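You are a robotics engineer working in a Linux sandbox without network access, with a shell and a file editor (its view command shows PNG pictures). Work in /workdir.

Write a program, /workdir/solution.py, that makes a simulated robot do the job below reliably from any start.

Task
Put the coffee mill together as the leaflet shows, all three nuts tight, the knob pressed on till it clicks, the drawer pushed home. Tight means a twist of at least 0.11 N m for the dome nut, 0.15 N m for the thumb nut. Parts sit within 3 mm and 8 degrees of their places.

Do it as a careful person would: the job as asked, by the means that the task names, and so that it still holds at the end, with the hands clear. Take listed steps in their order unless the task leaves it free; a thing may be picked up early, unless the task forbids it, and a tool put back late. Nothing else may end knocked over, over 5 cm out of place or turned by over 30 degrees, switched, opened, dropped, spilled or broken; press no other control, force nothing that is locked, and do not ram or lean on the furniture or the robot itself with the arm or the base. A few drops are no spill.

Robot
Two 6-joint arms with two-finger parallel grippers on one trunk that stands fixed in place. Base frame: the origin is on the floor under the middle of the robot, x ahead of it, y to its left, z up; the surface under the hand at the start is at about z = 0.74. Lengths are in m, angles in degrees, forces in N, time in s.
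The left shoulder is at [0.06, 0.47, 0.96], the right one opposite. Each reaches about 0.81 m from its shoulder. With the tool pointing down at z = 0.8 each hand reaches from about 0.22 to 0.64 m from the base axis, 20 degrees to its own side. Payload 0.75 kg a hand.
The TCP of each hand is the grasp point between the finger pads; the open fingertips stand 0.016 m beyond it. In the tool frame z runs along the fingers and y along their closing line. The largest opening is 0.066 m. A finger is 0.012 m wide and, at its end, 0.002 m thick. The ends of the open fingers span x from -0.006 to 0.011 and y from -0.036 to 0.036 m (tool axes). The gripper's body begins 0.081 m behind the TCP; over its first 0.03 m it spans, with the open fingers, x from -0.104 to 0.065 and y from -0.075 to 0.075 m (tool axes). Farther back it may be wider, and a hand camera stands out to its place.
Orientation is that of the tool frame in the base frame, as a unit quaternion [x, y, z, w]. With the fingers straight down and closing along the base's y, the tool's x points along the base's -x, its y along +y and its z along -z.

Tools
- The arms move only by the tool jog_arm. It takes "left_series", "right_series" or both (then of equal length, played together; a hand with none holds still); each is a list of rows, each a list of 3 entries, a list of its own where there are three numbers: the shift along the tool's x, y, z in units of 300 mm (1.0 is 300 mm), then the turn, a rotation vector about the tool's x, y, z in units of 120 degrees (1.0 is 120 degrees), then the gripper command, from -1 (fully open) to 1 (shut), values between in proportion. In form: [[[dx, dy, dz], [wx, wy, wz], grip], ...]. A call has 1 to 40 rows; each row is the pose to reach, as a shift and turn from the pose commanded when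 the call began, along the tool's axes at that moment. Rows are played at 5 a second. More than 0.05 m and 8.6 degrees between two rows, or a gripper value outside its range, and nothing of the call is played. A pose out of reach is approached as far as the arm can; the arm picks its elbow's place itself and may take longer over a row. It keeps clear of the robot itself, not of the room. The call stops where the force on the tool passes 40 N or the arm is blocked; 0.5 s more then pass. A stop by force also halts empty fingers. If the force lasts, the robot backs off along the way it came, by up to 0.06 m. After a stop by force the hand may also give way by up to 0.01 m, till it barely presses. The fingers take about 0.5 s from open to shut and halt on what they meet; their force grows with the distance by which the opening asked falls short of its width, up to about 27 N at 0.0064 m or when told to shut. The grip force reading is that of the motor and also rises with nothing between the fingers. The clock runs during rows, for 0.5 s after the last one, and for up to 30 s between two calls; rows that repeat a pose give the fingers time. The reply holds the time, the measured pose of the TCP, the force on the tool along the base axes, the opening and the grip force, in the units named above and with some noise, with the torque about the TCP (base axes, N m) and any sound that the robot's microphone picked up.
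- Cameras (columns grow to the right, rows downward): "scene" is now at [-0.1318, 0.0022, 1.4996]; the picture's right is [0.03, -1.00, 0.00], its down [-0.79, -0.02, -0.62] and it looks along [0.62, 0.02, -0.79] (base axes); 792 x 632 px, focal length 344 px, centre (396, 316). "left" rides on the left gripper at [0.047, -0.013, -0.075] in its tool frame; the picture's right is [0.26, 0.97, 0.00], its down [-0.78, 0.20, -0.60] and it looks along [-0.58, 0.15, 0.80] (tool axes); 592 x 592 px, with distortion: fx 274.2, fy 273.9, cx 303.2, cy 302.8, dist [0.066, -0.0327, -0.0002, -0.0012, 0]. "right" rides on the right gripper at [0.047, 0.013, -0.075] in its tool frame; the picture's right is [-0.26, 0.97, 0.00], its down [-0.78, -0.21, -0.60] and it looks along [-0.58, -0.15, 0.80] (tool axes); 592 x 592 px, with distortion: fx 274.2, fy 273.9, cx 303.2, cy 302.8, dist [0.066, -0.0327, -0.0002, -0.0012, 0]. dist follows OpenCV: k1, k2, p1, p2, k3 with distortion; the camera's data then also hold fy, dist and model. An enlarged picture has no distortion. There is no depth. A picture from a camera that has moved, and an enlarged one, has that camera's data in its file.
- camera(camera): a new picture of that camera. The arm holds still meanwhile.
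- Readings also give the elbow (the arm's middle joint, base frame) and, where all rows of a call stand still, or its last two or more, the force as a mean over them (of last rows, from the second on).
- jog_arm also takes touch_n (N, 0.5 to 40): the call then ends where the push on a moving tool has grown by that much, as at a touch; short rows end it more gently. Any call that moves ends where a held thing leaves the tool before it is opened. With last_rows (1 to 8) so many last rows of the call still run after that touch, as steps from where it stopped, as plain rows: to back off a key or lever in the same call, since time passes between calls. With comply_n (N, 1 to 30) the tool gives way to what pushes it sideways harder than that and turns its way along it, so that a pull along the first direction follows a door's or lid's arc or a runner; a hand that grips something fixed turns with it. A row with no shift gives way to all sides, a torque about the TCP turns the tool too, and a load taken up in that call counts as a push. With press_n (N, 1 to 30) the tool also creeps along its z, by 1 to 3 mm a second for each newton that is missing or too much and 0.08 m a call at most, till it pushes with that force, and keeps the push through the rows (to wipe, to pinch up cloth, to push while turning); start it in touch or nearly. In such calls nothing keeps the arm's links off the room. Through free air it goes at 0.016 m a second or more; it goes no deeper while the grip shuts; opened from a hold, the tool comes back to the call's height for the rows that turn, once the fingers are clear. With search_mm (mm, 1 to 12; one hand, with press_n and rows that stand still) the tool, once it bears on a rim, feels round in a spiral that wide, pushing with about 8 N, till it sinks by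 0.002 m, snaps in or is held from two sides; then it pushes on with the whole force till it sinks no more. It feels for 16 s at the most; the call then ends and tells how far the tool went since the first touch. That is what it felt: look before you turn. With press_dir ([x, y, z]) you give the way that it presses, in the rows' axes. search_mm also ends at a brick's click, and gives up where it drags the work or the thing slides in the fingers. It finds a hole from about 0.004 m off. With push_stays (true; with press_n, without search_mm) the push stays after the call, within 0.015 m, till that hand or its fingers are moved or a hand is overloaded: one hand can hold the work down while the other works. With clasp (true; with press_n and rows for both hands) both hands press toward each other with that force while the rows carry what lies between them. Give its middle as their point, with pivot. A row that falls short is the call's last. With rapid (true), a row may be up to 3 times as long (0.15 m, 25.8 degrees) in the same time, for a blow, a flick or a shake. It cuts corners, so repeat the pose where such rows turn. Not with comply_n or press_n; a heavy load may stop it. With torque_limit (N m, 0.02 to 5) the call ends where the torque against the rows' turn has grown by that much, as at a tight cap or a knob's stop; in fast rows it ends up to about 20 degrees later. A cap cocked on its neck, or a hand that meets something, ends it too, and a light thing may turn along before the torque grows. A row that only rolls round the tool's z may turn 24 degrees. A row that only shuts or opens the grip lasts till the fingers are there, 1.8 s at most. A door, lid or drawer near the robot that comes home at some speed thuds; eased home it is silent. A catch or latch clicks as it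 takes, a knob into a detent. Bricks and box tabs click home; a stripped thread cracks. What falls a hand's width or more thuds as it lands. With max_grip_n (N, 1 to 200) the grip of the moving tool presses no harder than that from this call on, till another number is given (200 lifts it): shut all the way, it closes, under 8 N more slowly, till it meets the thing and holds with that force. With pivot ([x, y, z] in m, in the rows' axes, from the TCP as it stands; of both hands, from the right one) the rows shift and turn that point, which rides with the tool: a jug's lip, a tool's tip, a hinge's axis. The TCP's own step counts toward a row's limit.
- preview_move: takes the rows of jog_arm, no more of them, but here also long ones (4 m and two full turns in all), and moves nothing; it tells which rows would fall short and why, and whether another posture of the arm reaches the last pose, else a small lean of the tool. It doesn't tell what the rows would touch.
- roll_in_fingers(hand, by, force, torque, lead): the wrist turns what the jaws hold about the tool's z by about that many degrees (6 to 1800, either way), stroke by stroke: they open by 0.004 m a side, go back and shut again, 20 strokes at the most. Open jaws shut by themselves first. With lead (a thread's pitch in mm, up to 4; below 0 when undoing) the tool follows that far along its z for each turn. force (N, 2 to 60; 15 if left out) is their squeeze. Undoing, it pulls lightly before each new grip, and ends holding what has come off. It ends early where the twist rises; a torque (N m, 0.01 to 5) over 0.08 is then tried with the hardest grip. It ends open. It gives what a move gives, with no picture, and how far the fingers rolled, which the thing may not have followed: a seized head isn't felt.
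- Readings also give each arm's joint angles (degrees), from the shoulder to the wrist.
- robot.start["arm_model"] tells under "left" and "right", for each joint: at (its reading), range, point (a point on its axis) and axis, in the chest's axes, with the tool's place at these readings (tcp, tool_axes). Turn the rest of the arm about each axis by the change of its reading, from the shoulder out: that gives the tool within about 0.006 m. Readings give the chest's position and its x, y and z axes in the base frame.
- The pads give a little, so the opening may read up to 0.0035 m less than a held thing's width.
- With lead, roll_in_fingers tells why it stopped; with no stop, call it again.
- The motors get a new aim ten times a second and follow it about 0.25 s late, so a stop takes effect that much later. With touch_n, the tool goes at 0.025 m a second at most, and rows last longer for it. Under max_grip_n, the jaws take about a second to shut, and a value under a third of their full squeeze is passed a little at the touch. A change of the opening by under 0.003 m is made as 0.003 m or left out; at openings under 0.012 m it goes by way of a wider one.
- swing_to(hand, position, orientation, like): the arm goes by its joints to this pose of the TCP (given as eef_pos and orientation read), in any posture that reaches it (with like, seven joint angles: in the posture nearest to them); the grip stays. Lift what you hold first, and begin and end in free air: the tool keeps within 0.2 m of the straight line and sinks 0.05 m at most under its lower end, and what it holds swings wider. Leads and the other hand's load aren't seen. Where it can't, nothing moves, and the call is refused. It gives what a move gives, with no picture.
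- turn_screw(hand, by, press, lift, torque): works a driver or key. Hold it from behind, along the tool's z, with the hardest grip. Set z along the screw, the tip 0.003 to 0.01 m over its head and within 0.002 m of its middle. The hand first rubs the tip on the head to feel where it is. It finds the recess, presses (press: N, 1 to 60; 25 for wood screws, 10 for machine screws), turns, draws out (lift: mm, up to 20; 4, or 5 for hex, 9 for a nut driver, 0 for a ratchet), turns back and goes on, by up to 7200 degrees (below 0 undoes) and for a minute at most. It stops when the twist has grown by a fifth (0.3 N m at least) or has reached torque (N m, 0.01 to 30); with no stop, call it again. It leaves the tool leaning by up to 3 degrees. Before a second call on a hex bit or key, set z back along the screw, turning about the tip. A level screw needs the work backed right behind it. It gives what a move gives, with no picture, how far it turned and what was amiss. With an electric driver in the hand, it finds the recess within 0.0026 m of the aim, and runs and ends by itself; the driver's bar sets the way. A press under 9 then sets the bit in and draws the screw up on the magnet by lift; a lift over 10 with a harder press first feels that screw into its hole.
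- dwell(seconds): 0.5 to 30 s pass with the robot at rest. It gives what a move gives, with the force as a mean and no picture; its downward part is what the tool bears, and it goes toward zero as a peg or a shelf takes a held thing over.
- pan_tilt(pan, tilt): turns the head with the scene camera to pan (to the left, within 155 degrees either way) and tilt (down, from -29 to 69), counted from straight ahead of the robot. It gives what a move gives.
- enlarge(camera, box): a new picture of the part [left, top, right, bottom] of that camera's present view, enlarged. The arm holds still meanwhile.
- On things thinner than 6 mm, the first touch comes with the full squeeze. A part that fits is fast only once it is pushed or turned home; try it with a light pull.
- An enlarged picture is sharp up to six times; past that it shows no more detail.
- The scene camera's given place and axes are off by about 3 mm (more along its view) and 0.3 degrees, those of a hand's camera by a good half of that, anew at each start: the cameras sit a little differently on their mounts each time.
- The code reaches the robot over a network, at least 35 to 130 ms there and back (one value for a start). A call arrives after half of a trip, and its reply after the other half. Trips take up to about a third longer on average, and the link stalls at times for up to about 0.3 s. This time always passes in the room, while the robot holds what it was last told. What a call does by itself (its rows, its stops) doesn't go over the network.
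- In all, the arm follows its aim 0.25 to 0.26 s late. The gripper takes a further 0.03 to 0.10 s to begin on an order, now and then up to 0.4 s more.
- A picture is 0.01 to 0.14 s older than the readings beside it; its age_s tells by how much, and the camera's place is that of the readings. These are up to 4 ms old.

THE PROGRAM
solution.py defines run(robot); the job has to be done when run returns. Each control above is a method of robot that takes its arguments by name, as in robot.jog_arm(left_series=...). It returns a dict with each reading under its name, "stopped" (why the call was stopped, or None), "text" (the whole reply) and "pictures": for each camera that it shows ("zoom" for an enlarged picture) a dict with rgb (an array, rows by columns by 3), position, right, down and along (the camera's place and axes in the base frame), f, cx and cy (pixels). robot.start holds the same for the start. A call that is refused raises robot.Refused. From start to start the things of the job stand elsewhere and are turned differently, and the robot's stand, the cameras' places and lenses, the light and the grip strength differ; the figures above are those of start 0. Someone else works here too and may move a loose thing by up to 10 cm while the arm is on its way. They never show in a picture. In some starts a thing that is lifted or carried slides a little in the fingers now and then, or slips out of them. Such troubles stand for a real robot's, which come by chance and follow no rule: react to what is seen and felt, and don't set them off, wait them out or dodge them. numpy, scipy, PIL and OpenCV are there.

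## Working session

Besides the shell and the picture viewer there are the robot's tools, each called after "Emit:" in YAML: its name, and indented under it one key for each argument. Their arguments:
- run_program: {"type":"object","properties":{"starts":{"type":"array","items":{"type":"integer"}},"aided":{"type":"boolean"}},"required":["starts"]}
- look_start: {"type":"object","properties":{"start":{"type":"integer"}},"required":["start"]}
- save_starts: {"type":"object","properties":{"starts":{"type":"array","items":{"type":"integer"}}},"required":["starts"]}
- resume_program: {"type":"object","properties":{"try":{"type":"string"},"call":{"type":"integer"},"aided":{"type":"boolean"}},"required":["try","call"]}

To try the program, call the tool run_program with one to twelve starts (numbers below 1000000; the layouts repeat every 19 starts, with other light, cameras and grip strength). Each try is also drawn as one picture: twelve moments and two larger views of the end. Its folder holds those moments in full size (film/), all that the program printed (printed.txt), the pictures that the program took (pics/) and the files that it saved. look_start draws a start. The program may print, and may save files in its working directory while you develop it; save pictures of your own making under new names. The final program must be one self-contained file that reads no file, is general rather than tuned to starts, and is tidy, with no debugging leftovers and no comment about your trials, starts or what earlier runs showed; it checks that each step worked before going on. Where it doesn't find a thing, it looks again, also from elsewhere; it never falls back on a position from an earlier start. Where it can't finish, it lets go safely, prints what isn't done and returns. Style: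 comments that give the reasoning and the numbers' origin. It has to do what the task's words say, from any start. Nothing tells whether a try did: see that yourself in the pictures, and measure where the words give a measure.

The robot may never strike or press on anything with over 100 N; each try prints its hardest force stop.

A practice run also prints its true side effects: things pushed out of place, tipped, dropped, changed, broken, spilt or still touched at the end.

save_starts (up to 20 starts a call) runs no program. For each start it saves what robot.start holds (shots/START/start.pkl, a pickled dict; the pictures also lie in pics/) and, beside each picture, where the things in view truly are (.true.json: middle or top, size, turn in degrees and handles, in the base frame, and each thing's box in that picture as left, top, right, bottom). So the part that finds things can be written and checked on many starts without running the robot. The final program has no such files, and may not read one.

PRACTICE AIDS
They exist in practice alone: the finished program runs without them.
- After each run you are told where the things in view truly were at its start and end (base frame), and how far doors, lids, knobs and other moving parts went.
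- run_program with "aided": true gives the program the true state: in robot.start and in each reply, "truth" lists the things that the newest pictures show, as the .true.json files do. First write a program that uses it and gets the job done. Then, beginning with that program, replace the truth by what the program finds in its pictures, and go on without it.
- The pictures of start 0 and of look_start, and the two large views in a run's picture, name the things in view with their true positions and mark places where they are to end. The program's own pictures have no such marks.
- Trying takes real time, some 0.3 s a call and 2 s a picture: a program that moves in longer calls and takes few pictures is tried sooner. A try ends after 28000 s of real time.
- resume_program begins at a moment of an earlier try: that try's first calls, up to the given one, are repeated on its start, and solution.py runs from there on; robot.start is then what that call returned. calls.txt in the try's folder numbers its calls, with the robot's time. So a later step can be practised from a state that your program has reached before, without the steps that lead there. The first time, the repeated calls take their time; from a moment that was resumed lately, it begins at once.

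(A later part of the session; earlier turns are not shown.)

```bash
cd /workdir; cat src/j_mill.py
```

```text
# ---------------------------------------------------------------- fitting the parts

SHAFT_TIP, BRIDGE = 0.112, 0.029  # above the cone burr's foot; the hopper's bridge above its foot
NEAR = 0.015  # from this far above a close fit, the descent can still mend what a look has shown


class Seat:
    """Where a part sits on its parent, and the way there in mm above that place: where it first meets
    something (entry), from where on the fit is close (snug), from where it may be let go (slack), and
    where it then comes to rest. It fits after each turn by period, or any way round."""

    def __init__(self, parent, place, entry, snug, slack, rest=0, period=0):
        self.parent, self.local, self.period = parent, shift(*np.array(place) * MM), period * DEG
        self.entry, self.snug, self.slack, self.rest = np.array([entry, snug, slack, rest]) * MM

    def pose(self, height=0.0):
        return self.parent.pose @ self.local @ shift(z=height)

    def nearest(self, goal, p):
        """The twin of goal that is least turned from p."""
        yaw = yaw_of(inv(goal) @ p)
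        return goal @ spin(z=yaw - wrap(yaw, self.period) if self.period else yaw)

    def height(self, thing):
        """How far a part is above the seat; infinite if it is beside it or askew."""
        local = inv(self.pose()) @ thing.pose
        print('height', thing.kind.name, local[:3, 3] / MM, round(lean_of(local) / DEG, 1), round(wrap(yaw_of(local), self.period or 1e-6) / DEG))  # dev
        return local[2, 3] if norm(local[:2, 3]) < 3 * MM and lean_of(local) < 12 * DEG else np.inf

    def assume(self, thing, height):
        """Take a part to be that far above the seat."""
        thing.parent, thing.local = self.parent, inv(self.parent.pose) @ self.nearest(self.pose(height), thing.pose)


class Mill:
    """Puts parts into their seats."""

    def __init__(self, hands):
        self.hands, self.bench = hands, hands.bench
        self.case, self.cone, self.crank = case, cone, crank = [self.bench.the(kind) for kind in (CASE, CONE, CRANK)]
        self.seats = {CONE: [Seat(case, (0, 0, 60), 12, 12, 6)],
                      RING: [Seat(case, (0, 0, 72), 100, 8, 4, period=90)],
                      HOPPER: [Seat(case, (0, 0, 80), 63, 13, 6, period=180)],
                      THUMB_NUT: [Seat(case, (x, 0, 84), 9, 9, 8, 6) for x in (-70, 70)],
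                      BUSH: [Seat(case, (0, 0, 109), 63, 9, 5)],
                      SPRING: [Seat(cone, (0, 0, 67), 45, 36, 10, 2)],
                      COLLAR: [Seat(cone, (0, 0, 83), 29, 20, 8)],
                      CRANK: [Seat(cone, (0, 0, 92), 20, 11, 6, period=90)],
                      DOME_NUT: [Seat(cone, (0, 0, 102), 10, 10, 9, 7)],
                      KNOB: [Seat(crank, (72, 0, 10), 15, 15, 10, 2)]}

    # -------- measuring

    def doubts(self, *more):
        doubts = [Doubt(self.case, 2.5, (0.5, 0.5, 0.8), carry(self.case.pose, [0, 0, 0.09]))]
        cranked = self.crank.parent is self.cone
        if self.cone.parent is self.case:
            # The shaft has play in its bearing; it leans less once the bush holds it.
            lean = 0.5 if self.bench.the(BUSH).parent is self.case else 1.5
            doubts.append(Doubt(self.cone, (0.1, 0.1, 0.3), (lean, lean, 4 * cranked)))
        if cranked:
            doubts.append(Doubt(self.crank, 0.3, (0.7, 0.7, 0)))
        return list({doubt.thing: doubt for doubt in doubts + list(more)}.values())

    def see(self, arm, points, *doubts):
        """Measure the mill in a whole picture and one enlarged round the points. It counts only if the
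        case is in it. Tells what share of each thing's edges was found."""
        before = {thing: thing.local for thing in self.bench.things}
        found = self.bench.measure([self.bench.snap(arm), self.bench.snap(arm, points)], self.doubts(*doubts))
        if found[self.case] < 0.45:
            for thing, local in before.items():
                thing.local = local
            raise Trouble("the case is not where it was seen")
        return found

    def line_up(self, thing, target):
        """Measure a held part and the mill in the same pictures, so that the arm's errors drop out."""
        near = carry(target, list(product((-0.015, 0.015), repeat=3)))
        for _ in range(2):
            before = thing.local
            if self.see(thing.parent, np.vstack([thing.corners, near]), self.hands.held_doubt(thing))[thing] > 0.5:
                return
            thing.local = before
            if not self.hands.see_held(thing):
                raise Trouble(f"the {thing.kind.name} has slipped in the fingers")

    def views(self, point, arm=None):
        """Yields an arm whose camera is on a point: the given one as it stands, then each from above."""
        seen = arm is not None
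        if seen:
            yield arm
        for arm in sorted(self.bench.arms, key=lambda arm: norm(arm.links.shoulder - point)):
            tool = self.bench.viewpoint(arm, point, 0.07, tilt=10 * DEG)
            if tool is not None:
                self.bench.travel(arm, tool)
                seen = True
                yield arm
        if not seen:
            raise Trouble("no hand gets a view of the mill")

    def sits(self, thing, seat, arm=None):
        """Whether a part has come to rest in its seat. One that sticks on the way counts as loose again."""
        height = np.clip((inv(seat.pose()) @ thing.pose)[2, 3], 0, seat.slack)
        for arm in self.views(carry(seat.pose(), thing.kind.shape.middle * UP), arm):
            seat.assume(thing, (height + min(height, seat.rest)) / 2)
            doubt = Doubt(thing, (0.5, 0.5, 2), (1.5, 1.5, 3 if seat.period else 0))
            support = self.see(arm, thing.corners, doubt)[thing]
            self.compare(thing)  # dev
            if support > 0.5:
                if seat.height(thing) < seat.rest + 3 * MM:
                    return True
                thing.attach(None)
                return False
        thing.parent = thing.local = None
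        raise Trouble(f"the {thing.kind.name} is not to be seen in its place")

    # -------- fitting

    def lower(self, thing, seat, goal, **options):
        return thing.parent.creep(seat.nearest(goal, thing.pose) @ inv(thing.local), thing.local[:3, 3], **options)

    def approach(self, thing, seat):
        """Line a held part up and lower it to just above its close fit. Tells whether it got there."""
        self.line_up(thing, seat.pose(seat.entry))
        if seat.entry > seat.snug + NEAR:
            # First the bore goes over the shaft's tip, wherever that leans.
            tip = pose(seat.pose(), carry(self.cone.pose, [0, 0, SHAFT_TIP - BRIDGE * (thing.kind is HOPPER)]))
            self.lower(thing, seat, tip, fine=12 * MM, pace=3 * MM, exact=1.2 * MM)
            if thing.kind is BUSH:
                # Its bore is narrow, so it follows the shaft past the shoulders of the square.
                self.lower(thing, seat, pose(tip, carry(self.cone.pose, [0, 0, 0.088])), fine=np.inf, pace=3 * MM, gain=0.3)
        return self.lower(thing, seat, seat.pose(seat.snug + NEAR), fine=10 * MM, pace=3 * MM) < 5 * MM

    def thread(self, thing, seat, aside):
        """Lower a held part into the close fit, aiming that far aside along the camera's view, in which
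        direction the pictures are least sure."""
        aside = shift(*aside * unit((thing.pose[:3, 3] - (thing.parent.pose @ thing.parent.mount)[:3, 3]) * [1, 1, 0]))
        self.lower(thing, seat, aside @ seat.pose(seat.snug + 2 * MM), exact=0.7 * MM)
        print('gate', offset(thing.pose, aside @ seat.pose(seat.snug))[:3] / MM)  # dev
        # Once it is guided, the part decides where the hand goes.
        left = self.lower(thing, seat, aside @ seat.pose(seat.rest - MM), fine=np.inf, pace=max(seat.snug / 10, 2 * MM), gain=0.2)
        print('left', round(left / MM, 1), thing.parent.force)  # dev

    def offer(self, thing, seat):
        """Fetch a part and bring it into its seat, as far as it goes without force. Tells the arm."""
        def look():
            self.line_up(thing, seat.pose())
            seat.height(thing)  # dev
            x, y, z = (inv(seat.pose()) @ thing.pose)[:3, 3]
            return np.hypot(x, y), z

        above = seat.entry + LEAD_IN
        plan = self.hands.fetch(thing, Target(twins(seat.pose(), seat.period), above))
        arm, near = plan.arm, False
        self.bench.travel(arm, shift(z=above) @ plan.goal @ inv(thing.local))
        for attempt, aside in enumerate(np.array([0, 0, 1, -1, 0, 1.5, -1.5]) * MM):
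            if not near and self.approach(thing, seat):
                near = look()[1] > seat.snug
            if near:
                self.thread(thing, seat, aside)
            miss, height = look()
            # A part that sticks in the chamfer is helped by feeling round. The knob would swing the crank away.
            if seat.slack < height < seat.snug + 2 * MM and miss < 1.5 * MM and attempt and thing.kind not in (CRANK, KNOB):
                arm.press(-UP, 8, search_mm=2)
                miss, height = look()
            if seat.height(thing) < seat.slack:
                return arm
            # Measured at the rim, the miss is known best, so the next try goes by that look.
            near = height < seat.snug + 5 * MM and miss < 5 * MM
            arm.hold()
            arm.rise(0.028 if near else above + 0.01 - height)
            if thing is self.crank and near and attempt and miss < 1.5 * MM:
                # It rides on the square. Its hole has 15 degrees of play, so three turns cover all.
                self.cone.local = self.cone.local @ spin(z=30 * DEG)
        raise Trouble(f"the {thing.kind.name} does not go into its place")

    def put_in(self, thing, seat):
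        if thing.parent is seat.parent and self.sits(thing, seat):
            return
        for _ in range(3):
            if thing is self.crank and thing.local is not None:
                self.see_square()
            arm = self.offer(thing, seat)
            self.hands.release(thing, seat.parent)
            if self.sits(thing, seat, arm):
                return
        raise Trouble(f"the {thing.kind.name} sticks above its place")

    def add(self, kind):
        self.put_in(self.bench.the(kind), self.seats[kind][0])

    def see_square(self):
        """Find out how the square on the shaft is turned."""
        arm = next(self.views(carry(self.cone.pose, [0, 0, 0.098])))
        self.see(arm, carry(self.cone.pose, SQUARE.corners * [4, 4, 1]))
        picture = self.bench.snap(arm, carry(self.cone.pose, SQUARE.corners))
        turns = [spin(z=angle * DEG) for angle in range(-45, 45, 3)]
        evidence = self.bench.evidence(picture, SQUARE, [self.cone.pose @ turn for turn in turns], self.cone)
        self.cone.local = self.cone.local @ turns[evidence.argmax()]
        self.compare(self.cone)  # dev

    def see_crank(self, views):
        """Find out how far the shaft has turned with the crank on it; the shaft leans toward the crank.
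        A finger may hide the crank, so views are added till one direction stands out."""
        turns, evidence = np.array([spin(z=angle * DEG) for angle in range(0, 360, 3)]), 0
        for arm in views:
            places = self.case.pose @ turns @ self.cone.local @ self.crank.local
            evidence = evidence + self.bench.evidence(self.bench.snap(arm), CRANK.shape, places, self.crank)
            rivals = np.roll(evidence, -evidence.argmax())[7:-6]
            print('crank seen', evidence.argmax() * 3, round(evidence.max()), round(rivals.max()))  # dev
            if evidence.max() > max(rivals.max(), 0) + 25:
                break
        self.cone.local = turns[evidence.argmax()] @ self.cone.local
        return arm

    def find_crank(self, arm=None):
        """The same from above, for when the crank may have swung."""
        return self.see_crank(self.views(carry(self.cone.pose, [0, 0, SHAFT_TIP + 0.02]), arm))

    # -------- the knob

    def press_knob(self):
        """Put the knob on the crank's pin and press it till it clicks. The shut fingertips press on its
        top: in the jaws it would be held askew and bind."""
        def clicked():
            return any(sound in arm.heard for arm in self.bench.arms for sound in ("snap", "click"))

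        knob, seat, arm = self.bench.the(KNOB), self.seats[KNOB][0], None
        if knob.parent is self.crank:
            arm = self.find_crank()
        else:
            for each in self.bench.arms:
                each.heard = ""
            self.put_in(knob, seat)
        for _ in range(3):
            if clicked():
                break
            plan = self.hands.plan(knob, None, Target([knob.pose], grips=KNOB_PRESSES))
            if plan is None:
                raise Trouble("no hand can press on the knob")
            arm, tool = plan.arm, plan.grip.tool
            self.bench.travel(arm, shift(z=HOVER) @ plan.goal @ tool)
            if self.see(arm, knob.corners, Doubt(knob, (0.5, 0.5, 2), (1, 1, 0)))[knob] < 0.5:
                raise Trouble("the knob is not where it was seen")
            arm.opening = 0.0
            arm.creep(knob.pose @ tool, TIPS, fine=10 * MM, pace=3 * MM)
            # Push fits take up to 30 N.
            for force in (15, 22, 30):
                if not clicked():
                    arm.press(-UP, force)
                    print('pressed', force, (inv(seat.pose()) @ arm.pose)[:3, 3] / MM, clicked())  # dev
            self.bench.retreat(arm, HOVER)
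            arm.set_opening(arm.OPEN)
            arm = self.find_crank(arm)
        if not self.sits(knob, seat, arm):
            raise Trouble("the knob is not on its pin")
        if not clicked():
            print("The knob has borne 30 N, but no click was heard.")

    # -------- the drawer

    def drawer_at(self, distance, height=0.0):
        """The drawer's pose that far out from home."""
        return self.case.pose @ DRAWER_HOME @ shift(y=-distance, z=height)

    def drawer_out(self):
        local = inv(self.drawer_at(0)) @ self.bench.the(DRAWER).pose
        print('drawer', local[:3, 3] / MM, rotvec(local) / DEG)  # dev
        return -local[1, 3]

    def drawer_entering(self, depth, aside=0, height=0, yaw=0, dip=0):
        """The drawer's pose with its far end that deep in the opening, aside of its middle and above
        its floor (mm), and turned and dipped about that end (degrees)."""
        end = self.drawer_at(-depth * MM, height * MM) @ standing(aside * MM, 0, 0, yaw * DEG)
        return end @ spin(x=-dip * DEG) @ shift(y=-DRAWER_DEPTH)

    def back_out(self, drawer):
        """Draw the held drawer out of the opening, if it is in there, so that it can be lifted."""
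        x, y, z = (inv(self.drawer_entering(-10)) @ drawer.pose)[:3, 3]
        if y > 0 and abs(x) < 0.03 and z < 0.03:
            # It jams if its front hangs low.
            drawer.parent.rise(max(3 * MM - z, 0))
            drawer.parent.line(shift(*-self.case.pose[:3, 1] * (y + 0.012)) @ drawer.parent.pose, 0.05)

    def insert_drawer(self, arm):
        """Hold the drawer by its sides and put it into the opening, till the fingers are near the case.

        It has only 0.7 mm of room on each side. So it comes turned by 6 degrees, which puts one corner 6 mm
        ahead. That corner enters well inside the opening; then the drawer goes sideways to the opening's
        edge, which lines the other corner up. It also comes with its far end dipped by 4 degrees, because
        the hand sinks by up to 5 mm on the way in."""
        def place(depth, aside=0, height=1.0, yaw=0, dip=4):
            return self.drawer_entering(depth, aside * side, height, yaw * side, dip) @ inv(drawer.local)

        def move(tool, way, point=None, **options):
            point = carry(drawer.local, [0, DRAWER_DEPTH, 0]) if point is None else point
            arm.creep(tool, point, self.case.pose[:3, :3] @ unit(way), **options)
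            self.drawer_out()  # dev

        def look():
            self.line_up(drawer, self.drawer_at(0))
            self.compare(drawer)  # dev
            return (DRAWER_DEPTH - self.drawer_out()) / MM

        drawer, run_up, last = self.bench.the(DRAWER), DRAWER_RUN_UP / MM, (DRAWER_DEPTH - DRAWER_LEFT) / MM
        start = shift(y=-last * MM - DRAWER_RUN_UP, z=DRAWER_RUN_UP)
        self.hands.fetch(drawer, Target([self.drawer_entering(last)], also=[start], grips=DRAWER_GRIPS, arms=[arm]))
        # With this corner ahead, straightening the drawer takes back some of the tilt that the swing gives the hand.
        side = -np.sign(carry(inv(self.case.pose), arm.links.shoulder)[0] * drawer_slant(arm, self.case.pose))
        print('slant', drawer_slant(arm, self.case.pose), side)  # dev
        for _ in range(3):
            self.bench.travel(arm, place(-run_up, -2.5, run_up - 5, 6))
            look()
            # The leading corner comes down on the ledge before the opening, where the camera sees both.
            move(place(-6.5, -2.5, 1.5, 6), (0, 1, -1), exact=MM)
            look()
            move(place(0, -2.5, 1, 6), (0, 1, 0), swing=True)
            move(place(0.5, 1.3, 1, 6), (side, 0, 0), pace=1.5 * MM, swing=True)
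            move(place(17, 1, 1, 3), (0, 1, 0), pace=3 * MM, gain=0.4, swing=True)
            arm.hold()
            # Now the opening guides the far end and the drawer swings in the pads, so it is the pads that are
            # steered; from here the drawer is measured 2 mm too high. One that is stuck pushes the case
            # along, so its depth is looked at after each stretch.
            before, depth = 3, look()
            while before + 4 < depth < last - 5:
                move(place(min(depth + 14, last), height=3, dip=0), (0, 1, 0), PAD, pace=3 * MM, gain=0.4, swing=True)
                arm.hold()
                before, depth = depth, look()
            if depth > last - 8:
                return self.hands.release(drawer, self.case)
            self.back_out(drawer)
        raise Trouble("the drawer does not go into the opening")

    def push_drawer(self):
        """Put the drawer in and push it home."""
        def look():
            if self.see(arm, drawer.corners, Doubt(drawer, (0.5, 3, 0.7), (1.5, 0.3, 0.7)))[drawer] < 0.45:
                drawer.parent = drawer.local = None
                raise Trouble("the drawer is not in the opening")
            self.compare(drawer)  # dev
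            return self.drawer_out()

        drawer = self.bench.the(DRAWER)
        self.bench.face_case()
        arm = min(self.bench.arms, key=lambda arm: drawer_effort(arm, self.case.pose[None])[0])
        if drawer.parent is not self.case:
            self.insert_drawer(arm)
        # The hand is aimed past home, as its joints give. The case then slides before anything is forced.
        for beyond in (2 * MM, 4 * MM, 6 * MM):
            before = shift(y=-self.drawer_out() - 0.012)
            plan = self.hands.plan(drawer, None, Target([self.drawer_at(0)], 0.01, [before], DRAWER_PUSHES, [arm]))
            if plan is None:
                raise Trouble("no hand can push the drawer")
            tool, ahead = plan.grip.tool, self.case.pose[:3, 1]
            arm.opening = plan.grip.width + 16 * MM
            self.bench.travel(arm, shift(z=HOVER) @ self.drawer_at(0) @ before @ tool)
            arm.creep(self.drawer_at(look() + 0.012) @ tool, fine=0, pace=4 * MM)
            arm.creep(self.drawer_at(-beyond) @ tool, way=ahead, pace=4 * MM, swing=True)
            drawer.local = DRAWER_HOME
            arm.line(shift(*-0.015 * ahead + 0.01 * UP) @ arm.pose, 0.05)
            self.bench.retreat(arm, HOVER)
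            if look() < 1.5 * MM:
                return
        raise Trouble("the drawer does not go home")
```

```bash
cd /workdir; cat src/i_spot.py src/l_run.py
```

```text
# ---------------------------------------------------------------- the work spot

LEAD_IN = 0.035  # how far above the first touch a part is measured and lined up
# A thumb nut's fingers pass the hopper only within this turn of closing across the ear, camera outward.
THUMB_AZIMUTHS, THUMB_STROKE, DOME_STROKE = np.array([-6, 0, 6]) * DEG, 33 * DEG, 44 * DEG
DRAWER_HOME = shift(0, -0.062, 0.01)  # in the case's frame
DRAWER_DEPTH, DRAWER_LEFT, DRAWER_RUN_UP = 0.0865, 0.04, 0.022  # its box; what the push does of that; the way before the mouth
DRAWER_GRIPS = grips((0, 24, 27), 56.6, (90,), (28, 34, 40))  # leaning back so as to clear the hopper; the camera faces the case
# The open fingertips on the drawer's front, each side of its knob, with the hand leaning away from the case.
DRAWER_PUSHES = grips((0, -7.4, 18), 20, (90,), (36, 42, 48), TIPS - (5 * MM, 0, 0))
KNOB_PRESSES = grips((0, 0, 34), 0, tilts=(0, 15), pad=TIPS)


def nut_tools(x, z, turns):
    """Upright tool poses at a place in the case's frame, with the camera outward and turned from there."""
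    return np.array([standing(x, 0, z, turn + np.pi * (x > 0)) @ spin(y=np.pi) for turn in turns])


def stroke_effort(arm, tools, stroke):
    """The mean effort of strokes to both sides of each tool pose. The last joint cannot go on past its end."""
    effort = np.mean([Hands.effort(arm, tools @ spin(z=way * stroke), LEAD_IN) for way in (-1, 0, 1)], 0)
    return np.where(np.abs(arm.links.inverse(tools)[..., 5]) + stroke < np.pi, effort, np.inf)


def least_effort(arm, cases, *stages):
    """For each pose of the case, the mean effort over the stages with the best of the tool poses that each lists."""
    return np.mean([Hands.effort(arm, cases[:, None] @ tools, LEAD_IN) for tools in stages], 0).min(1)


def drawer_slant(arm, cases):
    """The share of the drawer's way that runs away from an arm's shoulder, for any array of the case's poses.
    It is taken at the wrist, which is 0.19 m before the case's middle while the drawer goes in."""
    outward = (cases @ shift(y=-0.19))[..., :2, 3] - arm.links.shoulder[:2]
    return (outward * cases[..., :2, 1]).sum(-1) / np.linalg.norm(outward, axis=-1)


def drawer_effort(arm, cases):
    """How hard an arm finds it to put the drawer in and push it home. That is done by a swing of the waist."""
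    holds, pushes = (DRAWER_HOME @ np.array([grip.tool for grip in grips]) for grips in (DRAWER_GRIPS, DRAWER_PUSHES))
    return (least_effort(arm, cases, shift(y=-DRAWER_DEPTH - DRAWER_RUN_UP) @ holds, shift(y=-DRAWER_LEFT) @ holds)
            + least_effort(arm, cases, shift(y=-DRAWER_LEFT - 0.02) @ pushes, pushes) / 2 + (drawer_slant(arm, cases) / 0.18) ** 2)


def level(goal, p):
    """The pose p slid over the table to the place and yaw of goal."""
    return nudged(p, np.r_[goal[:2, 3] - p[:2, 3], 0, 0, 0, wrap(yaw_of(goal) - yaw_of(p))])


class WorkSpot:
    """The arms reach down only onto a small part of the table, so the case is brought there first."""

    def __init__(self, hands):
        self.hands, self.bench, self.survey = hands, hands.bench, hands.survey
        self.case = self.bench.the(CASE)

    def costs(self, spots):
        """How hard the job is with the case at each of the spots. The nuts need the hand upright;
        the other parts should be in reach of both hands."""
        def strokes(x, z, turns, stroke):
            return np.min([stroke_effort(arm, spots[:, None] @ nut_tools(x, z, turns), stroke) for arm in arms], (0, 2))

        arms = self.bench.arms
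        costs = sum(strokes(x, 0.111, THUMB_AZIMUTHS, THUMB_STROKE) for x in (-0.07, 0.07))
        costs += strokes(0, 0.185, np.arange(0, 360, 30) * DEG, DOME_STROKE)
        # The opening had best face the hand that reaches the drawer: the finished mill hinders a handover.
        drawer = self.bench.the(DRAWER).local
        tools = (np.eye(4) if drawer is None else drawer) @ np.array([grip.tool for grip in DRAWER.grips])
        costs += np.min([drawer_effort(arm, spots) + min(Hands.effort(arm, tools, HOVER).min() / 3, 4) for arm in arms], 0)
        small = shift(z=0.176) @ np.array([grip.tool for grip in SPRING.grips])
        return costs + sum(np.minimum(least_effort(arm, spots, small), 3) for arm in arms)

    def runway_free(self, spot):
        """Whether the drawer can be lined up before the case without moving what is not the mill's."""
        drawer = spot @ DRAWER_HOME @ shift(y=-DRAWER_DEPTH - DRAWER_RUN_UP)
        fixed = [thing.piece for thing in self.bench.placed if not thing.kind.grips]
        return gap_between([(DRAWER.shape, drawer), (HAND, drawer @ DRAWER_GRIPS[0].tool)], fixed, 0.015) >= 0.015

    def sweep(self, goal):
        """Poses of the case as it is slid, with some more for the 15 degrees that it lags in a turn."""
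        lag = spin(z=np.clip(-offset(self.case.pose, goal)[5], -15 * DEG, 15 * DEG))
        return [(CASE.shape, p @ turn) for p in between(self.case.pose, goal, 6) for turn in (np.eye(4), lag)]

    def in_the_way(self, goal):
        sweep = self.sweep(goal)
        return [thing for thing in self.bench.placed if thing is not self.case and (
            gap_between([thing.piece], sweep[-2:-1], 0.03) < 0.03 or gap_between([thing.piece], sweep, 0.015) < 0.015)]

    @staticmethod
    def grown(spot, thing):
        """The tall parts that will be on the case at a spot by the time that a thing is needed."""
        count = 0 if thing.kind is CONE else 3 if thing.kind in (KNOB, DRAWER) else 2
        return [(kind.shape, spot @ shift(z=z)) for kind, z in ((CONE, 0.06), (HOPPER, 0.08), (CRANK, 0.152))[:count]]

    def make_room(self):
        """Move the parts away that no hand could get at once the mill has grown beside them."""
        for thing in self.bench.placed:
            if thing.kind.grips and thing is not self.case and norm(offset(thing.pose, self.case.pose)[:2]) < 0.28:
                grown = self.grown(self.case.pose, thing)
                target = Target([thing.pose], grips=thing.kind.grips_at(thing.pose), shun=grown + [self.case.piece])
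                if self.hands.plan(thing, None, target, 4, alone=True) is None and self.hands.plan(thing, None, target._replace(shun=()), 4, alone=True):
                    self.hands.set_aside(thing, shun=grown)

    def slide_plan(self, goal):
        """A grip with which one arm can slide the case all the way to goal, or None."""
        here = self.case.pose
        plan = self.hands.plan(self.case, here, Target([goal]), alone=True)
        if plan is not None:
            overshoot = spin(z=np.clip(offset(here, goal)[5], -20 * DEG, 20 * DEG))
            tools = np.array([here, *between(here, goal, 8), goal @ overshoot]) @ plan.grip.tool
            postures = plan.arm.links.inverse(tools)
            if np.isfinite(plan.arm.strain(tools)).all() and np.abs(np.diff(postures, axis=0)).max() < 90 * DEG:
                return plan
        return None

    def choose(self, slack):
        """How to slide the case next, and what is in the way; None if it stands within slack of the best."""
        def on_table(spot, margin):
            return self.survey.on_table(carry(spot, CASE.shape.corners), margin).all()

        here = self.case.pose
        spots = [standing(x, y, TABLE, (end + yaw) * DEG) for x in np.arange(0.3, 0.43, 0.02) for y in np.arange(-0.15, 0.151, 0.03)
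                 for end in (0, 180) for yaw in range(-45, 46, 15)]
        spots = np.array([spot for spot in spots if on_table(spot, 0.003) and self.runway_free(spot)])
        # The case will miss its spot by about 5 mm and 4 degrees.
        costs = np.mean([self.costs(shift(y=aside * MM) @ spots @ spin(z=turn * DEG)) for aside, turn in product((-5, 5), (-4, 4))], 0)
        if self.costs(here[None])[0] < costs.min() + slack and self.runway_free(here):
            return None
        costs += [3 * norm(step[:3]) + 0.4 * norm(step[3:]) for step in (offset(here, spot) for spot in spots)]
        # Where no arm can do it in one go, the case goes part of the way first.
        for share in ([1] * 6, [1, 1, 1, 0, 0, 0.5], [1, 1, 1, 0, 0, 0], [0.5] * 6):
            choices = []
            for index in np.argsort(costs)[:40]:
                if costs[index] > min([costs.min() + 2.5] + [cost for cost, *_ in choices]):
                    break
                goal = nudged(here, offset(here, spots[index]) * share)
                plan = self.slide_plan(goal)
                if plan is not None and on_table(goal, -0.015):
                    blockers = self.in_the_way(goal)
                    if all(thing.kind.grips for thing in blockers):
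                        choices.append((costs[index] + 0.7 * len(blockers), plan, blockers))
            if choices:
                return min(choices, key=lambda choice: choice[0])[1:]
        raise Trouble("no arm can move the case within reach")

    def place_case(self):
        """Slide the case to the work spot. It is too heavy to be lifted."""
        case = self.case
        for count in range(6):
            self.bench.face_case()
            choice = self.choose(1.5 + 0.7 * count)
            if choice is None:
                return self.make_room()
            plan, blockers = choice
            print('slide', plan.arm.side, plan.goal[:3, 3] / MM, yaw_of(plan.goal) / DEG, [t.kind.name for t in blockers])  # dev
            for thing in blockers:
                self.hands.set_aside(thing, self.sweep(plan.goal), self.grown(plan.goal, thing))
            self.hands.pick(case, plan)
            for _ in range(3):
                # The case turns less than the hand, so it is measured and the rest is made up.
                plan.arm.line(level(plan.goal, case.pose) @ inv(case.local), 0.06)
                if self.bench.measure([self.bench.snap(plan.arm)], [Doubt(case, 2, (1, 1, 8), PAD)])[case] < 0.5:
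                    raise Trouble("the case slipped from the jaws")
                if abs(offset(case.pose, plan.goal)[5]) < 4 * DEG:
                    break
            self.hands.release(case)
            case.local = standing(*case.local[:2, 3], TABLE, yaw_of(case.local))
            self.hands.close_look(plan.arm, case, 5)
        raise Trouble("the case does not get within reach")


# ---------------------------------------------------------------- the job

class Job:
    TRIES = 6  # for each step

    def __init__(self, robot):
        self.bench = Bench(robot)
        self.survey = Survey(self.bench)
        self.hands = Hands(self.bench, self.survey)
        self.spot, self.mill = WorkSpot(self.hands), Mill(self.hands)
        self.nuts = Nuts(self.mill)

    def steps(self):
        """The leaflet's steps in their order. Each checks its own result, and can be begun again."""
        def parts(*kinds):
            return [(f"the {kind.name} put in", partial(self.mill.add, kind)) for kind in kinds]

        return [("the parts found", self.look_round), ("the case set within reach", self.spot.place_case),
                *parts(CONE, RING, HOPPER),
                ("the first thumb nut tight", partial(self.nuts.thumb_nut, 0)),
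                ("the second thumb nut tight", partial(self.nuts.thumb_nut, 1)),
                *parts(BUSH, SPRING, COLLAR, CRANK),
                ("the dome nut tight", self.nuts.dome_nut), ("the knob pressed on", self.mill.press_knob),
                ("the drawer pushed home", self.mill.push_drawer)]

    def look_round(self):
        for arm in self.bench.arms:
            arm.hold()
        self.survey.overview()
        self.bench.calibrate()
        self.survey.look_closer()

    def clear_hands(self):
        """Set down what a hand still holds, note what it has lost, and take the hands out of the work."""
        # The hand that leans most may be under the other one.
        for arm in sorted(self.bench.arms, key=lambda arm: lean_of(arm.pose)):
            arm.hold()
            thing = next((thing for thing in self.bench.things if thing.parent is arm), None)
            if thing is None:
                if not self.bench.parked(arm):
                    self.hands.let_go(arm)
            elif thing.kind is CASE:
                self.hands.release(thing)
            elif arm.gap > 3 * MM:
                if thing.kind is DRAWER:
                    self.mill.back_out(thing)
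                self.bench.retreat(arm)
                self.hands.see_held(thing)
                self.hands.put_back(thing)
            else:
                # What slipped out over its seat may have dropped into it.
                seats = [seat for seat in self.mill.seats.get(thing.kind, []) if norm(offset(seat.pose(), thing.pose)[:2]) < 0.01]
                if seats:
                    seats[0].assume(thing, seats[0].rest)
                else:
                    thing.parent = thing.local = None
                self.hands.let_go(arm)

    def recover(self):
        self.clear_hands()
        self.survey.overview()
        self.survey.look_closer()

    def attempt(self, step):
        """Tells whether a step came off."""
        for count in range(self.TRIES):
            try:
                if count:
                    self.recover()
                step()
                return True
            except Exception as trouble:  # whatever went wrong, the hands have to be cleared
                print(f"Trouble: {trouble}.")
                if not isinstance(trouble, Trouble): print('Trouble', traceback.format_exc())  # dev
        return False

    def finish(self):
        self.clear_hands()
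        for arm in self.bench.arms:
            self.bench.park(arm)

    def run(self, first=0):
        steps = self.steps()[first:]
        while steps and self.attempt(steps[0][1]):
            self.mill.checkpoint(f's{len(self.steps()) - len(steps) + 1:02d}')  # dev
            steps.pop(0)
        self.attempt(self.finish)
        print("Not done: " + ", ".join(name for name, _ in steps) + "." if steps else "The mill is put together.")


def run(robot):
    Job(robot).run()
```

```bash
cd /workdir; cat src/k_nuts.py; cat dev/p1.py dev/dry.sh dev/st.py dev/t_full.py
```

```text
# ---------------------------------------------------------------- the nuts

class NutHand:
    """An upright hand round a nut that sits on its thread. It turns the nut in strokes, from -stroke to
    stroke about its azimuth in the case's frame. The threads are right-handed, with 1 mm of pitch."""

    FAST = 23 * DEG  # the robot's limit for a row that only rolls is 24 degrees
    LIGHT = 4.5 * MM  # this squeeze gives two thirds of the full grip
    # The task asks for 0.11 and 0.15 N m. The reading is up to 0.06 off, and the pads slip at about 0.3.
    TWIST = 0.22
    SEATED = 3.5 * MM  # a nut starts 6 to 7 mm above its seat; seen from above, its height is up to 2.5 mm off

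    def __init__(self, mill, nut, seat, arm, azimuth, stroke):
        self.mill, self.nut, self.seat, self.arm, self.azimuth, self.stroke = mill, nut, seat, arm, azimuth, stroke
        self.grip = next(grip for grip in nut.kind.grips if lean_of(grip.tool) > 179 * DEG)
        self.loose = self.grip.width + 7 * MM
        self.trim = np.zeros(3)  # makes up for the arm's sinking while the wrist rocks
        mill.bench.travel(arm, shift(z=HOVER) @ self.tool())
        self.look()
        arm.opening = self.loose + 3 * MM
        if arm.creep(self.tool(), fine=15 * MM, pace=3 * MM) > 4 * MM:
            raise Trouble(f"the fingers met something above the {nut.kind.name}")

    def tool(self):
        axes = self.mill.case.pose @ spin(z=self.azimuth) @ spin(y=np.pi)
        return pose(axes, carry(self.nut.pose, self.grip.tool[:3, 3]))

    def look(self):
        """Measure how far the nut still is above its seat."""
        self.seat.assume(self.nut, (inv(self.seat.pose()) @ self.nut.pose)[2, 3])
        if self.mill.see(self.arm, self.nut.corners, Doubt(self.nut, (0.3, 0.3, 1), 0))[self.nut] < 0.4:
            raise Trouble(f"the {self.nut.kind.name} is not on its thread")
        self.mill.compare(self.nut)  # dev
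        return self.seat.height(self.nut)

    def middle(self):
        """The command that holds the hand round the nut, in the middle of its stroke."""
        return shift(*self.trim) @ self.arm.at_ease(self.arm.reach(self.tool()))

    def sweep(self, first, last, pace, opening):
        middle = self.middle()
        return [(middle @ spin(z=angle), opening) for angle in np.linspace(first, last, int(abs(last - first) / pace) + 2)]

    def roll(self, angle):
        """Turn the open hand to an angle of its stroke."""
        self.arm.jog(*zip(*self.sweep(yaw_of(inv(self.middle()) @ self.arm.command), angle, self.FAST, self.loose)))
        return self.arm

    def turn(self, span, pace, squeeze, count=1, **options):
        """Strokes through the angle span, at pace a row, with the jaws asked that much narrower than the
        nut. Tells the twist that the nut bore at the end, infinite if that stopped the hand."""
        arm = self.roll(-span / 2)
        self.trim = np.clip(self.trim + 0.6 * arm.miss(self.tool(), ON_AXIS), -6 * MM, 6 * MM)
        print('hand', arm.miss(self.tool(), ON_AXIS) / MM, 'trim', self.trim / MM)  # dev
        idle = arm.twist
        rows = self.sweep(-span / 2, span / 2, pace, self.grip.width - squeeze)
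        rows += (self.sweep(span / 2, -span / 2, self.FAST, self.loose) + rows) * (count - 1)
        arm.jog(*zip(*rows[:40]), **options)
        twist = np.inf if "torque" in arm.stopped else 0 if arm.stopped else arm.twist
        print('turn', round(twist, 2), 'idle', round(idle, 2), round(arm.gap / MM, 1), arm.force, round(yaw_of(inv(self.middle()) @ arm.read) / DEG))  # dev
        arm.set_opening(self.loose)
        return twist

    def run_down(self):
        """Spin the nut down with a light grip, till it resists or gets no lower. Tells its height."""
        height = self.seat.height(self.nut)
        for _ in range(10):
            # Five strokes take it down by about 0.7 mm.
            for _ in range(3):
                resists = self.turn(2 * self.stroke, self.FAST, self.LIGHT, 5, torque_limit=0.12) > 0.13
                if resists:
                    break
                self.nut.local = shift(z=-0.6 * MM) @ self.nut.local
            before, height = height, self.look()
            if resists and height < self.SEATED or before - height < 0.5 * MM and not resists:
                break
        return height

    def tighten(self, span):
        """Run the nut down, then turn it slowly with the full grip till it has twice borne the twist."""
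        for _ in range(5):
            if self.run_down() < self.SEATED:
                firm = (self.turn(span, 2.5 * DEG, self.grip.width, torque_limit=self.TWIST) > self.TWIST for _ in range(5))
                if any(firm) and any(firm) and self.look() < self.SEATED:
                    return
        raise Trouble(f"the {self.nut.kind.name} does not get tight")

    def turn_crank(self, direction, back):
        """Turn the shaft by the dome nut till the crank points that way in the case's frame. It goes
        clockwise, which cannot undo the nut, unless the other way is shorter than back."""
        for _ in range(20):
            self.mill.see_crank(self.roll(angle) for angle in (0, self.stroke, -self.stroke))
            self.look()
            left = (yaw_of(inv(self.mill.case.pose) @ self.mill.crank.pose) - direction + back) % (2 * np.pi) - back
            print('crank left', round(left / DEG))  # dev
            if abs(left) <= 10 * DEG:
                return
            self.turn(np.clip(left, -2 * self.stroke, 2 * self.stroke), 7 * DEG, self.LIGHT)
        raise Trouble("the crank does not turn")

    def leave(self):
        self.arm.hold()
        self.mill.hands.let_go(self.arm, self.nut)


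class Nuts:
    """Puts the nuts on and tightens them."""

    # The shaft turns freely, so the other hand holds the crank. Its open jaws come from outside, nearly level
    # so as to pass under the first hand, and reach 18 mm past the crank's pin on both sides.
    HOLDS = grips((0, 0, 0), 28, (0,), (-60, -70, -80), np.array([2, 0, -2]) * MM)
    # The crank's end hangs 10 mm low till the nut is down. The fingers cover it in both places.
    CRANK_END, APPROACH = np.array([72, 0, 2]) * MM, 0.05

    def __init__(self, mill):
        self.mill, self.bench, self.hands = mill, mill.bench, mill.hands

    def azimuths(self, nut, seat, stroke, azimuths):
        """The ways in which a hand can stand over a nut and make its strokes, as (effort, arm, azimuth)."""
        place = carry(seat.pose(seat.rest), [0, 0, 0.02])
        tools = np.array([pose(self.mill.case.pose @ spin(z=azimuth) @ spin(y=np.pi), place) for azimuth in azimuths])
        ways = [(effort, arm, azimuth) for arm in self.bench.arms
                for effort, azimuth in zip(stroke_effort(arm, tools, stroke), azimuths) if effort < np.inf]
        if not ways:
            raise Trouble(f"no hand reaches the {nut.kind.name} upright")
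        return sorted(ways, key=lambda way: way[0])

    def thumb_nut(self, number):
        seat = self.mill.seats[THUMB_NUT][number]
        nuts = [nut for nut in self.bench.placed if nut.kind is THUMB_NUT]
        nuts = [nut for nut in nuts if nut.parent is None or norm(offset(nut.pose, seat.pose())[:2]) < 0.02]
        if not nuts:
            raise Trouble("a thumb nut is not to be seen")
        nut = min(nuts, key=lambda nut: norm(offset(nut.pose, seat.pose())[:2]))
        self.mill.put_in(nut, seat)
        outward = np.pi * (seat.local[0, 3] > 0)
        _, arm, azimuth = self.azimuths(nut, seat, THUMB_STROKE, outward + THUMB_AZIMUTHS)[0]
        hand = NutHand(self.mill, nut, seat, arm, azimuth, THUMB_STROKE)
        # Pads that slip for longer roll the hand off the nut.
        hand.tighten(28 * DEG)
        hand.leave()

    def plan_hold(self, nut, seat):
        """Which hand turns the dome nut at which azimuth, and in which direction and how the other one holds
        the crank. It has to be on the side away from the robot's trunk."""
        case, crank, choices = self.mill.case, self.mill.crank, []
        directions = np.arange(-90, 91, 5) * DEG - yaw_of(case.pose)
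        for effort, arm, azimuth in self.azimuths(nut, seat, DOME_STROKE, np.arange(0, 360, 30) * DEG):
            holder = self.bench.other(arm)
            for direction, hold in product(directions, self.HOLDS):
                tool = pose(case.pose @ spin(z=direction), crank.pose[:3, 3]) @ shift(*self.CRANK_END) @ hold.tool
                tools = np.array([tool, tool @ shift(z=-self.APPROACH)])
                choices.append((effort + holder.strain(tools).mean(), arm, azimuth, direction, hold, tools))
        choices = sorted((choice for choice in choices if choice[0] < np.inf), key=lambda choice: choice[0])
        obstacles = self.bench.obstacles(crank)
        for room, (cost, arm, azimuth, direction, hold, tools) in product((0.015, 0.008, 0.002), choices):
            holder = self.bench.other(arm)
            over = pose(case.pose @ spin(z=azimuth) @ spin(y=np.pi), carry(seat.pose(), [0, 0, 0.018]))
            swept = sum((arm.body(arm.links.inverse(over @ spin(z=turn)), 0.032) for turn in np.linspace(-1, 1, 5) * DOME_STROKE), [])
            if all(min(self.bench.clearance(holder, holder.reach(tool), hold.width, obstacles + swept, room)) >= room for tool in tools):
                print('hold', round(cost, 1), arm.side, round(azimuth / DEG), round(direction / DEG), round(180 - lean_of(hold.tool) / DEG), room)  # dev
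                return arm, azimuth, direction, hold
        raise Trouble("no hand can hold the crank")

    def dome_nut(self):
        def holding():
            end = carry(standing(*crank.pose[:3, 3], yaw_of(crank.pose)), self.CRANK_END)
            return pose(self.mill.case.pose @ spin(z=direction), end) @ hold.tool

        nut, seat, crank = self.bench.the(DOME_NUT), self.mill.seats[DOME_NUT][0], self.mill.crank
        self.bench.face_case()
        if nut.parent is seat.parent:
            self.mill.find_crank()
        self.mill.put_in(nut, seat)
        self.mill.checkpoint('dome_on')  # dev
        arm, azimuth, direction, hold = self.plan_hold(nut, seat)
        hand, holder = NutHand(self.mill, nut, seat, arm, azimuth, DOME_STROKE), self.bench.other(arm)
        hand.turn_crank(direction, 10 * DEG)
        holder.opening = hold.width
        self.bench.travel(holder, holding() @ shift(z=-self.APPROACH), alone=False)
        if self.bench.measure([self.bench.snap(holder)], self.mill.doubts())[crank] < 0.4:
            raise Trouble("the crank is not where it was seen")
        if holder.creep(holding(), way=holding()[:3, 2], fine=20 * MM, pace=4 * MM) > 5 * MM:
            raise Trouble("the fingers met the crank's end")
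        holder.hold()
        # The play of the square and of the holding hand takes up half of a stroke.
        hand.tighten(2 * DOME_STROKE)
        # The nut has drawn the crank level.
        self.mill.seats[CRANK][0].assume(crank, 0)
        self.bench.withdraw(holder)
        self.bench.park(holder)
        # In the leaflet the crank points along the case's x.
        hand.turn_crank(0, 90 * DEG)
        hand.leave()
# kinematic dry run of the whole job on the saved layouts
import sys,json,glob,io as _io
OFFLINE=sys.stdout if '-v' in sys.argv else _io.StringIO()
exec(''.join(open(f).read() for f in sorted(glob.glob('/workdir/src/*.py')))+open('/workdir/dev/hooks.py').read())
say=builtins.print
class Fake:
    class Refused(Exception): pass
    def __init__(s,n): s.start=pickle.load(open(f'/workdir/shots/{n}/start.pkl','rb')); s.calls=0; s.t=0; s.truth=[]; s.width={'left':0,'right':0}; s.cmd={}; s.open={'left':.066,'right':.066}; s.worst=(1,'')
    def reply(s):
        r={'text':'heard: snap' if getattr(s,'pressing',0) else '' ,'stopped':None}
        for a in s.bench.arms:
            c=s.cmd.setdefault(a.side,a.read); q=a.links.inverse(c)
            assert np.isfinite(q).all()
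            r.update({a.side+'_joint angles':np.insert(q/DEG,2,0),a.side+'_finger_gap':max(s.open[a.side],s.width[a.side]),a.side+'_wrist_force':[0,0,0],a.side+'_torque':[0,0,0.3],a.side+'_orientation':Rotation.from_matrix(c[:3,:3]).as_quat(),a.side+'_eef_pos':c[:3,3]})
        s.calls+=1; return r
    def jog_arm(s,left_series=None,right_series=None,**o):
        side='left' if left_series else 'right'; rows=left_series or right_series; assert 0<len(rows)<=40
        s.pressing='press_n' in o; s.reply(); c0=last=s.cmd[side]
        for d,w,g in rows:
            c=c0@pose(rot(np.array(w)*120*DEG),np.array(d)*.3); st=inv(last)@c; rv=rotvec(st)
            assert norm(st[:3,3])<=.05 and (norm(rv)<8.6*DEG or norm(rv)<24*DEG and norm(rv[:2])<1e-4 and norm(st[:3,3])<1e-4),(st,rv/DEG)
            last=c
        s.cmd[side]=last; s.open[side]=(1-g)*.033; s.t+=len(rows)*.2+.6
        if s.open[side]>s.width[side]: s.width[side]=0
        return s.reply()
    def swing_to(s,hand,position,orientation,like): s.cmd[hand]=pose(Rotation.from_quat(orientation).as_matrix(),position); s.t+=.9; return s.reply()
Arm.STICKING=Arm.STICKING*0; Arm.fit_mount=lambda s,p:s.given_mount
Bench.snap=lambda s,arm,points=None:None
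Bench.measure=lambda s,p,d:{t:1. for t in s.things}
Bench.evidence=lambda s,p,shape,places,but:np.eye(len(places))[15 if shape is SQUARE else 0]*50
Mill.checkpoint=lambda s,n:None
Job.look_round=lambda s:None
def _rec(s): raise SystemExit
_tr=Bench.travel
def tr(s,arm,tool,alone=True):
    try: _tr(s,arm,tool,alone)
    except Trouble:
        o=s.other(arm); ob=s.obstacles(arm)+o.body(o.posture,o.gap)
        say('   TRAVEL',[f.name for f in traceback.extract_stack()][-5:],(arm.posture/DEG).round(),(arm.links.inverse(tool)/DEG).round(),[[round(min(s.clearance(arm,q+arm.SHOULDER*r*DEG,max(arm.gap,arm.opening),ob,.05))*1e3) for r in (0,4,8,16,26)] for q in np.linspace(arm.posture,arm.links.inverse(tool),5)]); raise
Bench.travel=tr
Job.recover=_rec
_pick=Hands.pick
def pick(s,thing,plan):
    s.bench.robot.width[plan.arm.side]=0; so=plan.arm.set_opening
    def f(o): s.bench.robot.width[plan.arm.side]=plan.grip.width; so(o)
    plan.arm.set_opening=f; _pick(s,thing,plan); del plan.arm.set_opening
    OUT.append(f'{thing.kind.name.split()[0]}:{plan.arm.side[0]}{plan.cost:.1f}/{180-lean_of(plan.goal@plan.grip.tool)/DEG:.0f}')
Hands.pick=pick
_turn=NutHand.turn
def turn(s,span,pace,squeeze,count=1,**o):
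    _turn(s,span,pace,squeeze,count,**o)
    if o: s.seat.assume(s.nut,0); return np.inf
    s.mill.cone.local=s.mill.cone.local@spin(z=-span); return 0
NutHand.turn=turn
_ph=Nuts.plan_hold
def ph(s,*a):
    r=_ph(s,*a); OUT.append(f'[{r[0].side[0]} az{r[1]/DEG:.0f} dir{(r[2]+yaw_of(s.mill.case.pose))/DEG%360:.0f} tilt{180-lean_of(r[3].tool)/DEG:.0f} up{int(r[3].tool[2,0]>0)}]'); return r
Nuts.plan_hold=ph
def layout(n):
    r=Fake(n); job=Job(r); r.bench=job.bench; T={}
    for f in glob.glob(f'/workdir/shots/{n}/pics/*.true.json'):
        for t in json.load(open(f))['things']:
            if t['name'] in TRUE_NAMES and t['centre'][0]<1: T[(t['name'],*t['centre'])]=t
    for t in T.values():
        th=next((th for th in job.bench.things if th.kind is TRUE_NAMES[t['name']] and th.local is None),None)
        if th and th.kind is not LEAFLET: th.local=true_pose(t)
    edge=.295 if n in (6,11) else .15 if n in (4,5,7) else .245
    job.survey.edges=np.array([[-1,0,edge],[1,0,-.9],[0,1,-.7],[0,-1,-.6]])
    for th in job.survey.missing:
        if th.kind.grips:
            th.local=standing(.45,.3,TABLE); th.local=next(job.hands.free_spots(th,th.kind.rests[0]))[0]; OUT.append('+'+th.kind.name)
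    return job
if __name__=='__main__':
  for n in [int(a) for a in sys.argv[1:] if a!='-v'] or range(19):
    OUT=[]; job=layout(n); t0=time.time()
    try: job.run()
    except SystemExit: pass
    c=job.mill.case.pose
    say(n,c[:2,3]/MM,round(yaw_of(c)/DEG),' '.join(OUT),'t',round(job.bench.robot.t),'calls',job.bench.robot.calls,'cpu',round(time.time()-t0),flush=True)
cd /workdir
(timeout 570 python dev/p1.py 0 2 4 6 8 10 12 14 16 18 > /tmp/o1 2>&1 &  timeout 570 python dev/p1.py 1 3 5 7 9 11 13 15 17 > /tmp/o2 2>&1; wait); cat /tmp/o1 /tmp/o2 | grep -v "The mill" | sed -E 's/ [a-z]+:[lr](0|1)\.[0-9]\/[0-9]+/./g'
"""offline job from a state pkl + the things of a fit pkl:  from st import *; job=state('040_start18','s07',99)"""
import sys; sys.argv=sys.argv[:1]+[a for a in sys.argv[1:] if a=='-v']
src=open('/workdir/dev/p1.py').read().split("if __name__")[0]; exec(src)
OUT=[]
def state(run,name,fit=None):
    r=Fake(0); job=load_state(base64.b64encode(zlib.compress(open(f'/workdir/runs/{run}/state_{name}.pkl','rb').read())),r); r.bench=b=job.bench
    job.mill=Mill(job.hands); job.nuts=Nuts(job.mill)
    if fit:
        d=pickle.load(open(f'/workdir/runs/{run}/fit{fit:03d}.pkl','rb')); old=b.things; b.things=[]
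        for k,l,p in d['things']: t=next(t for t in old if t.kind.name==k and t not in b.things); t.local=l; b.things.append(t)
        for t,(_,_,p) in zip(b.things,d['things']): t.parent=None if p is None else b.things[p] if isinstance(p,int) else b.arms[p=='right']
        for i,axes,spread,pivot,x in d['doubts']: b.things[i].local=nudged(b.things[i].local,x@axes,pivot)
        for a,(s,P,g) in zip(b.arms,d['arms']):
            q=a.links.inverse(P); a.joints=q-a.zero; a.settle(a.links.forward(a.joints)); a.command=a.read.copy(); a.gap=g
            if any(t.parent is a for t in b.things): r.width[s]=g; r.open[s]=a.opening=0
    return job
Job.TRIES = 3
```

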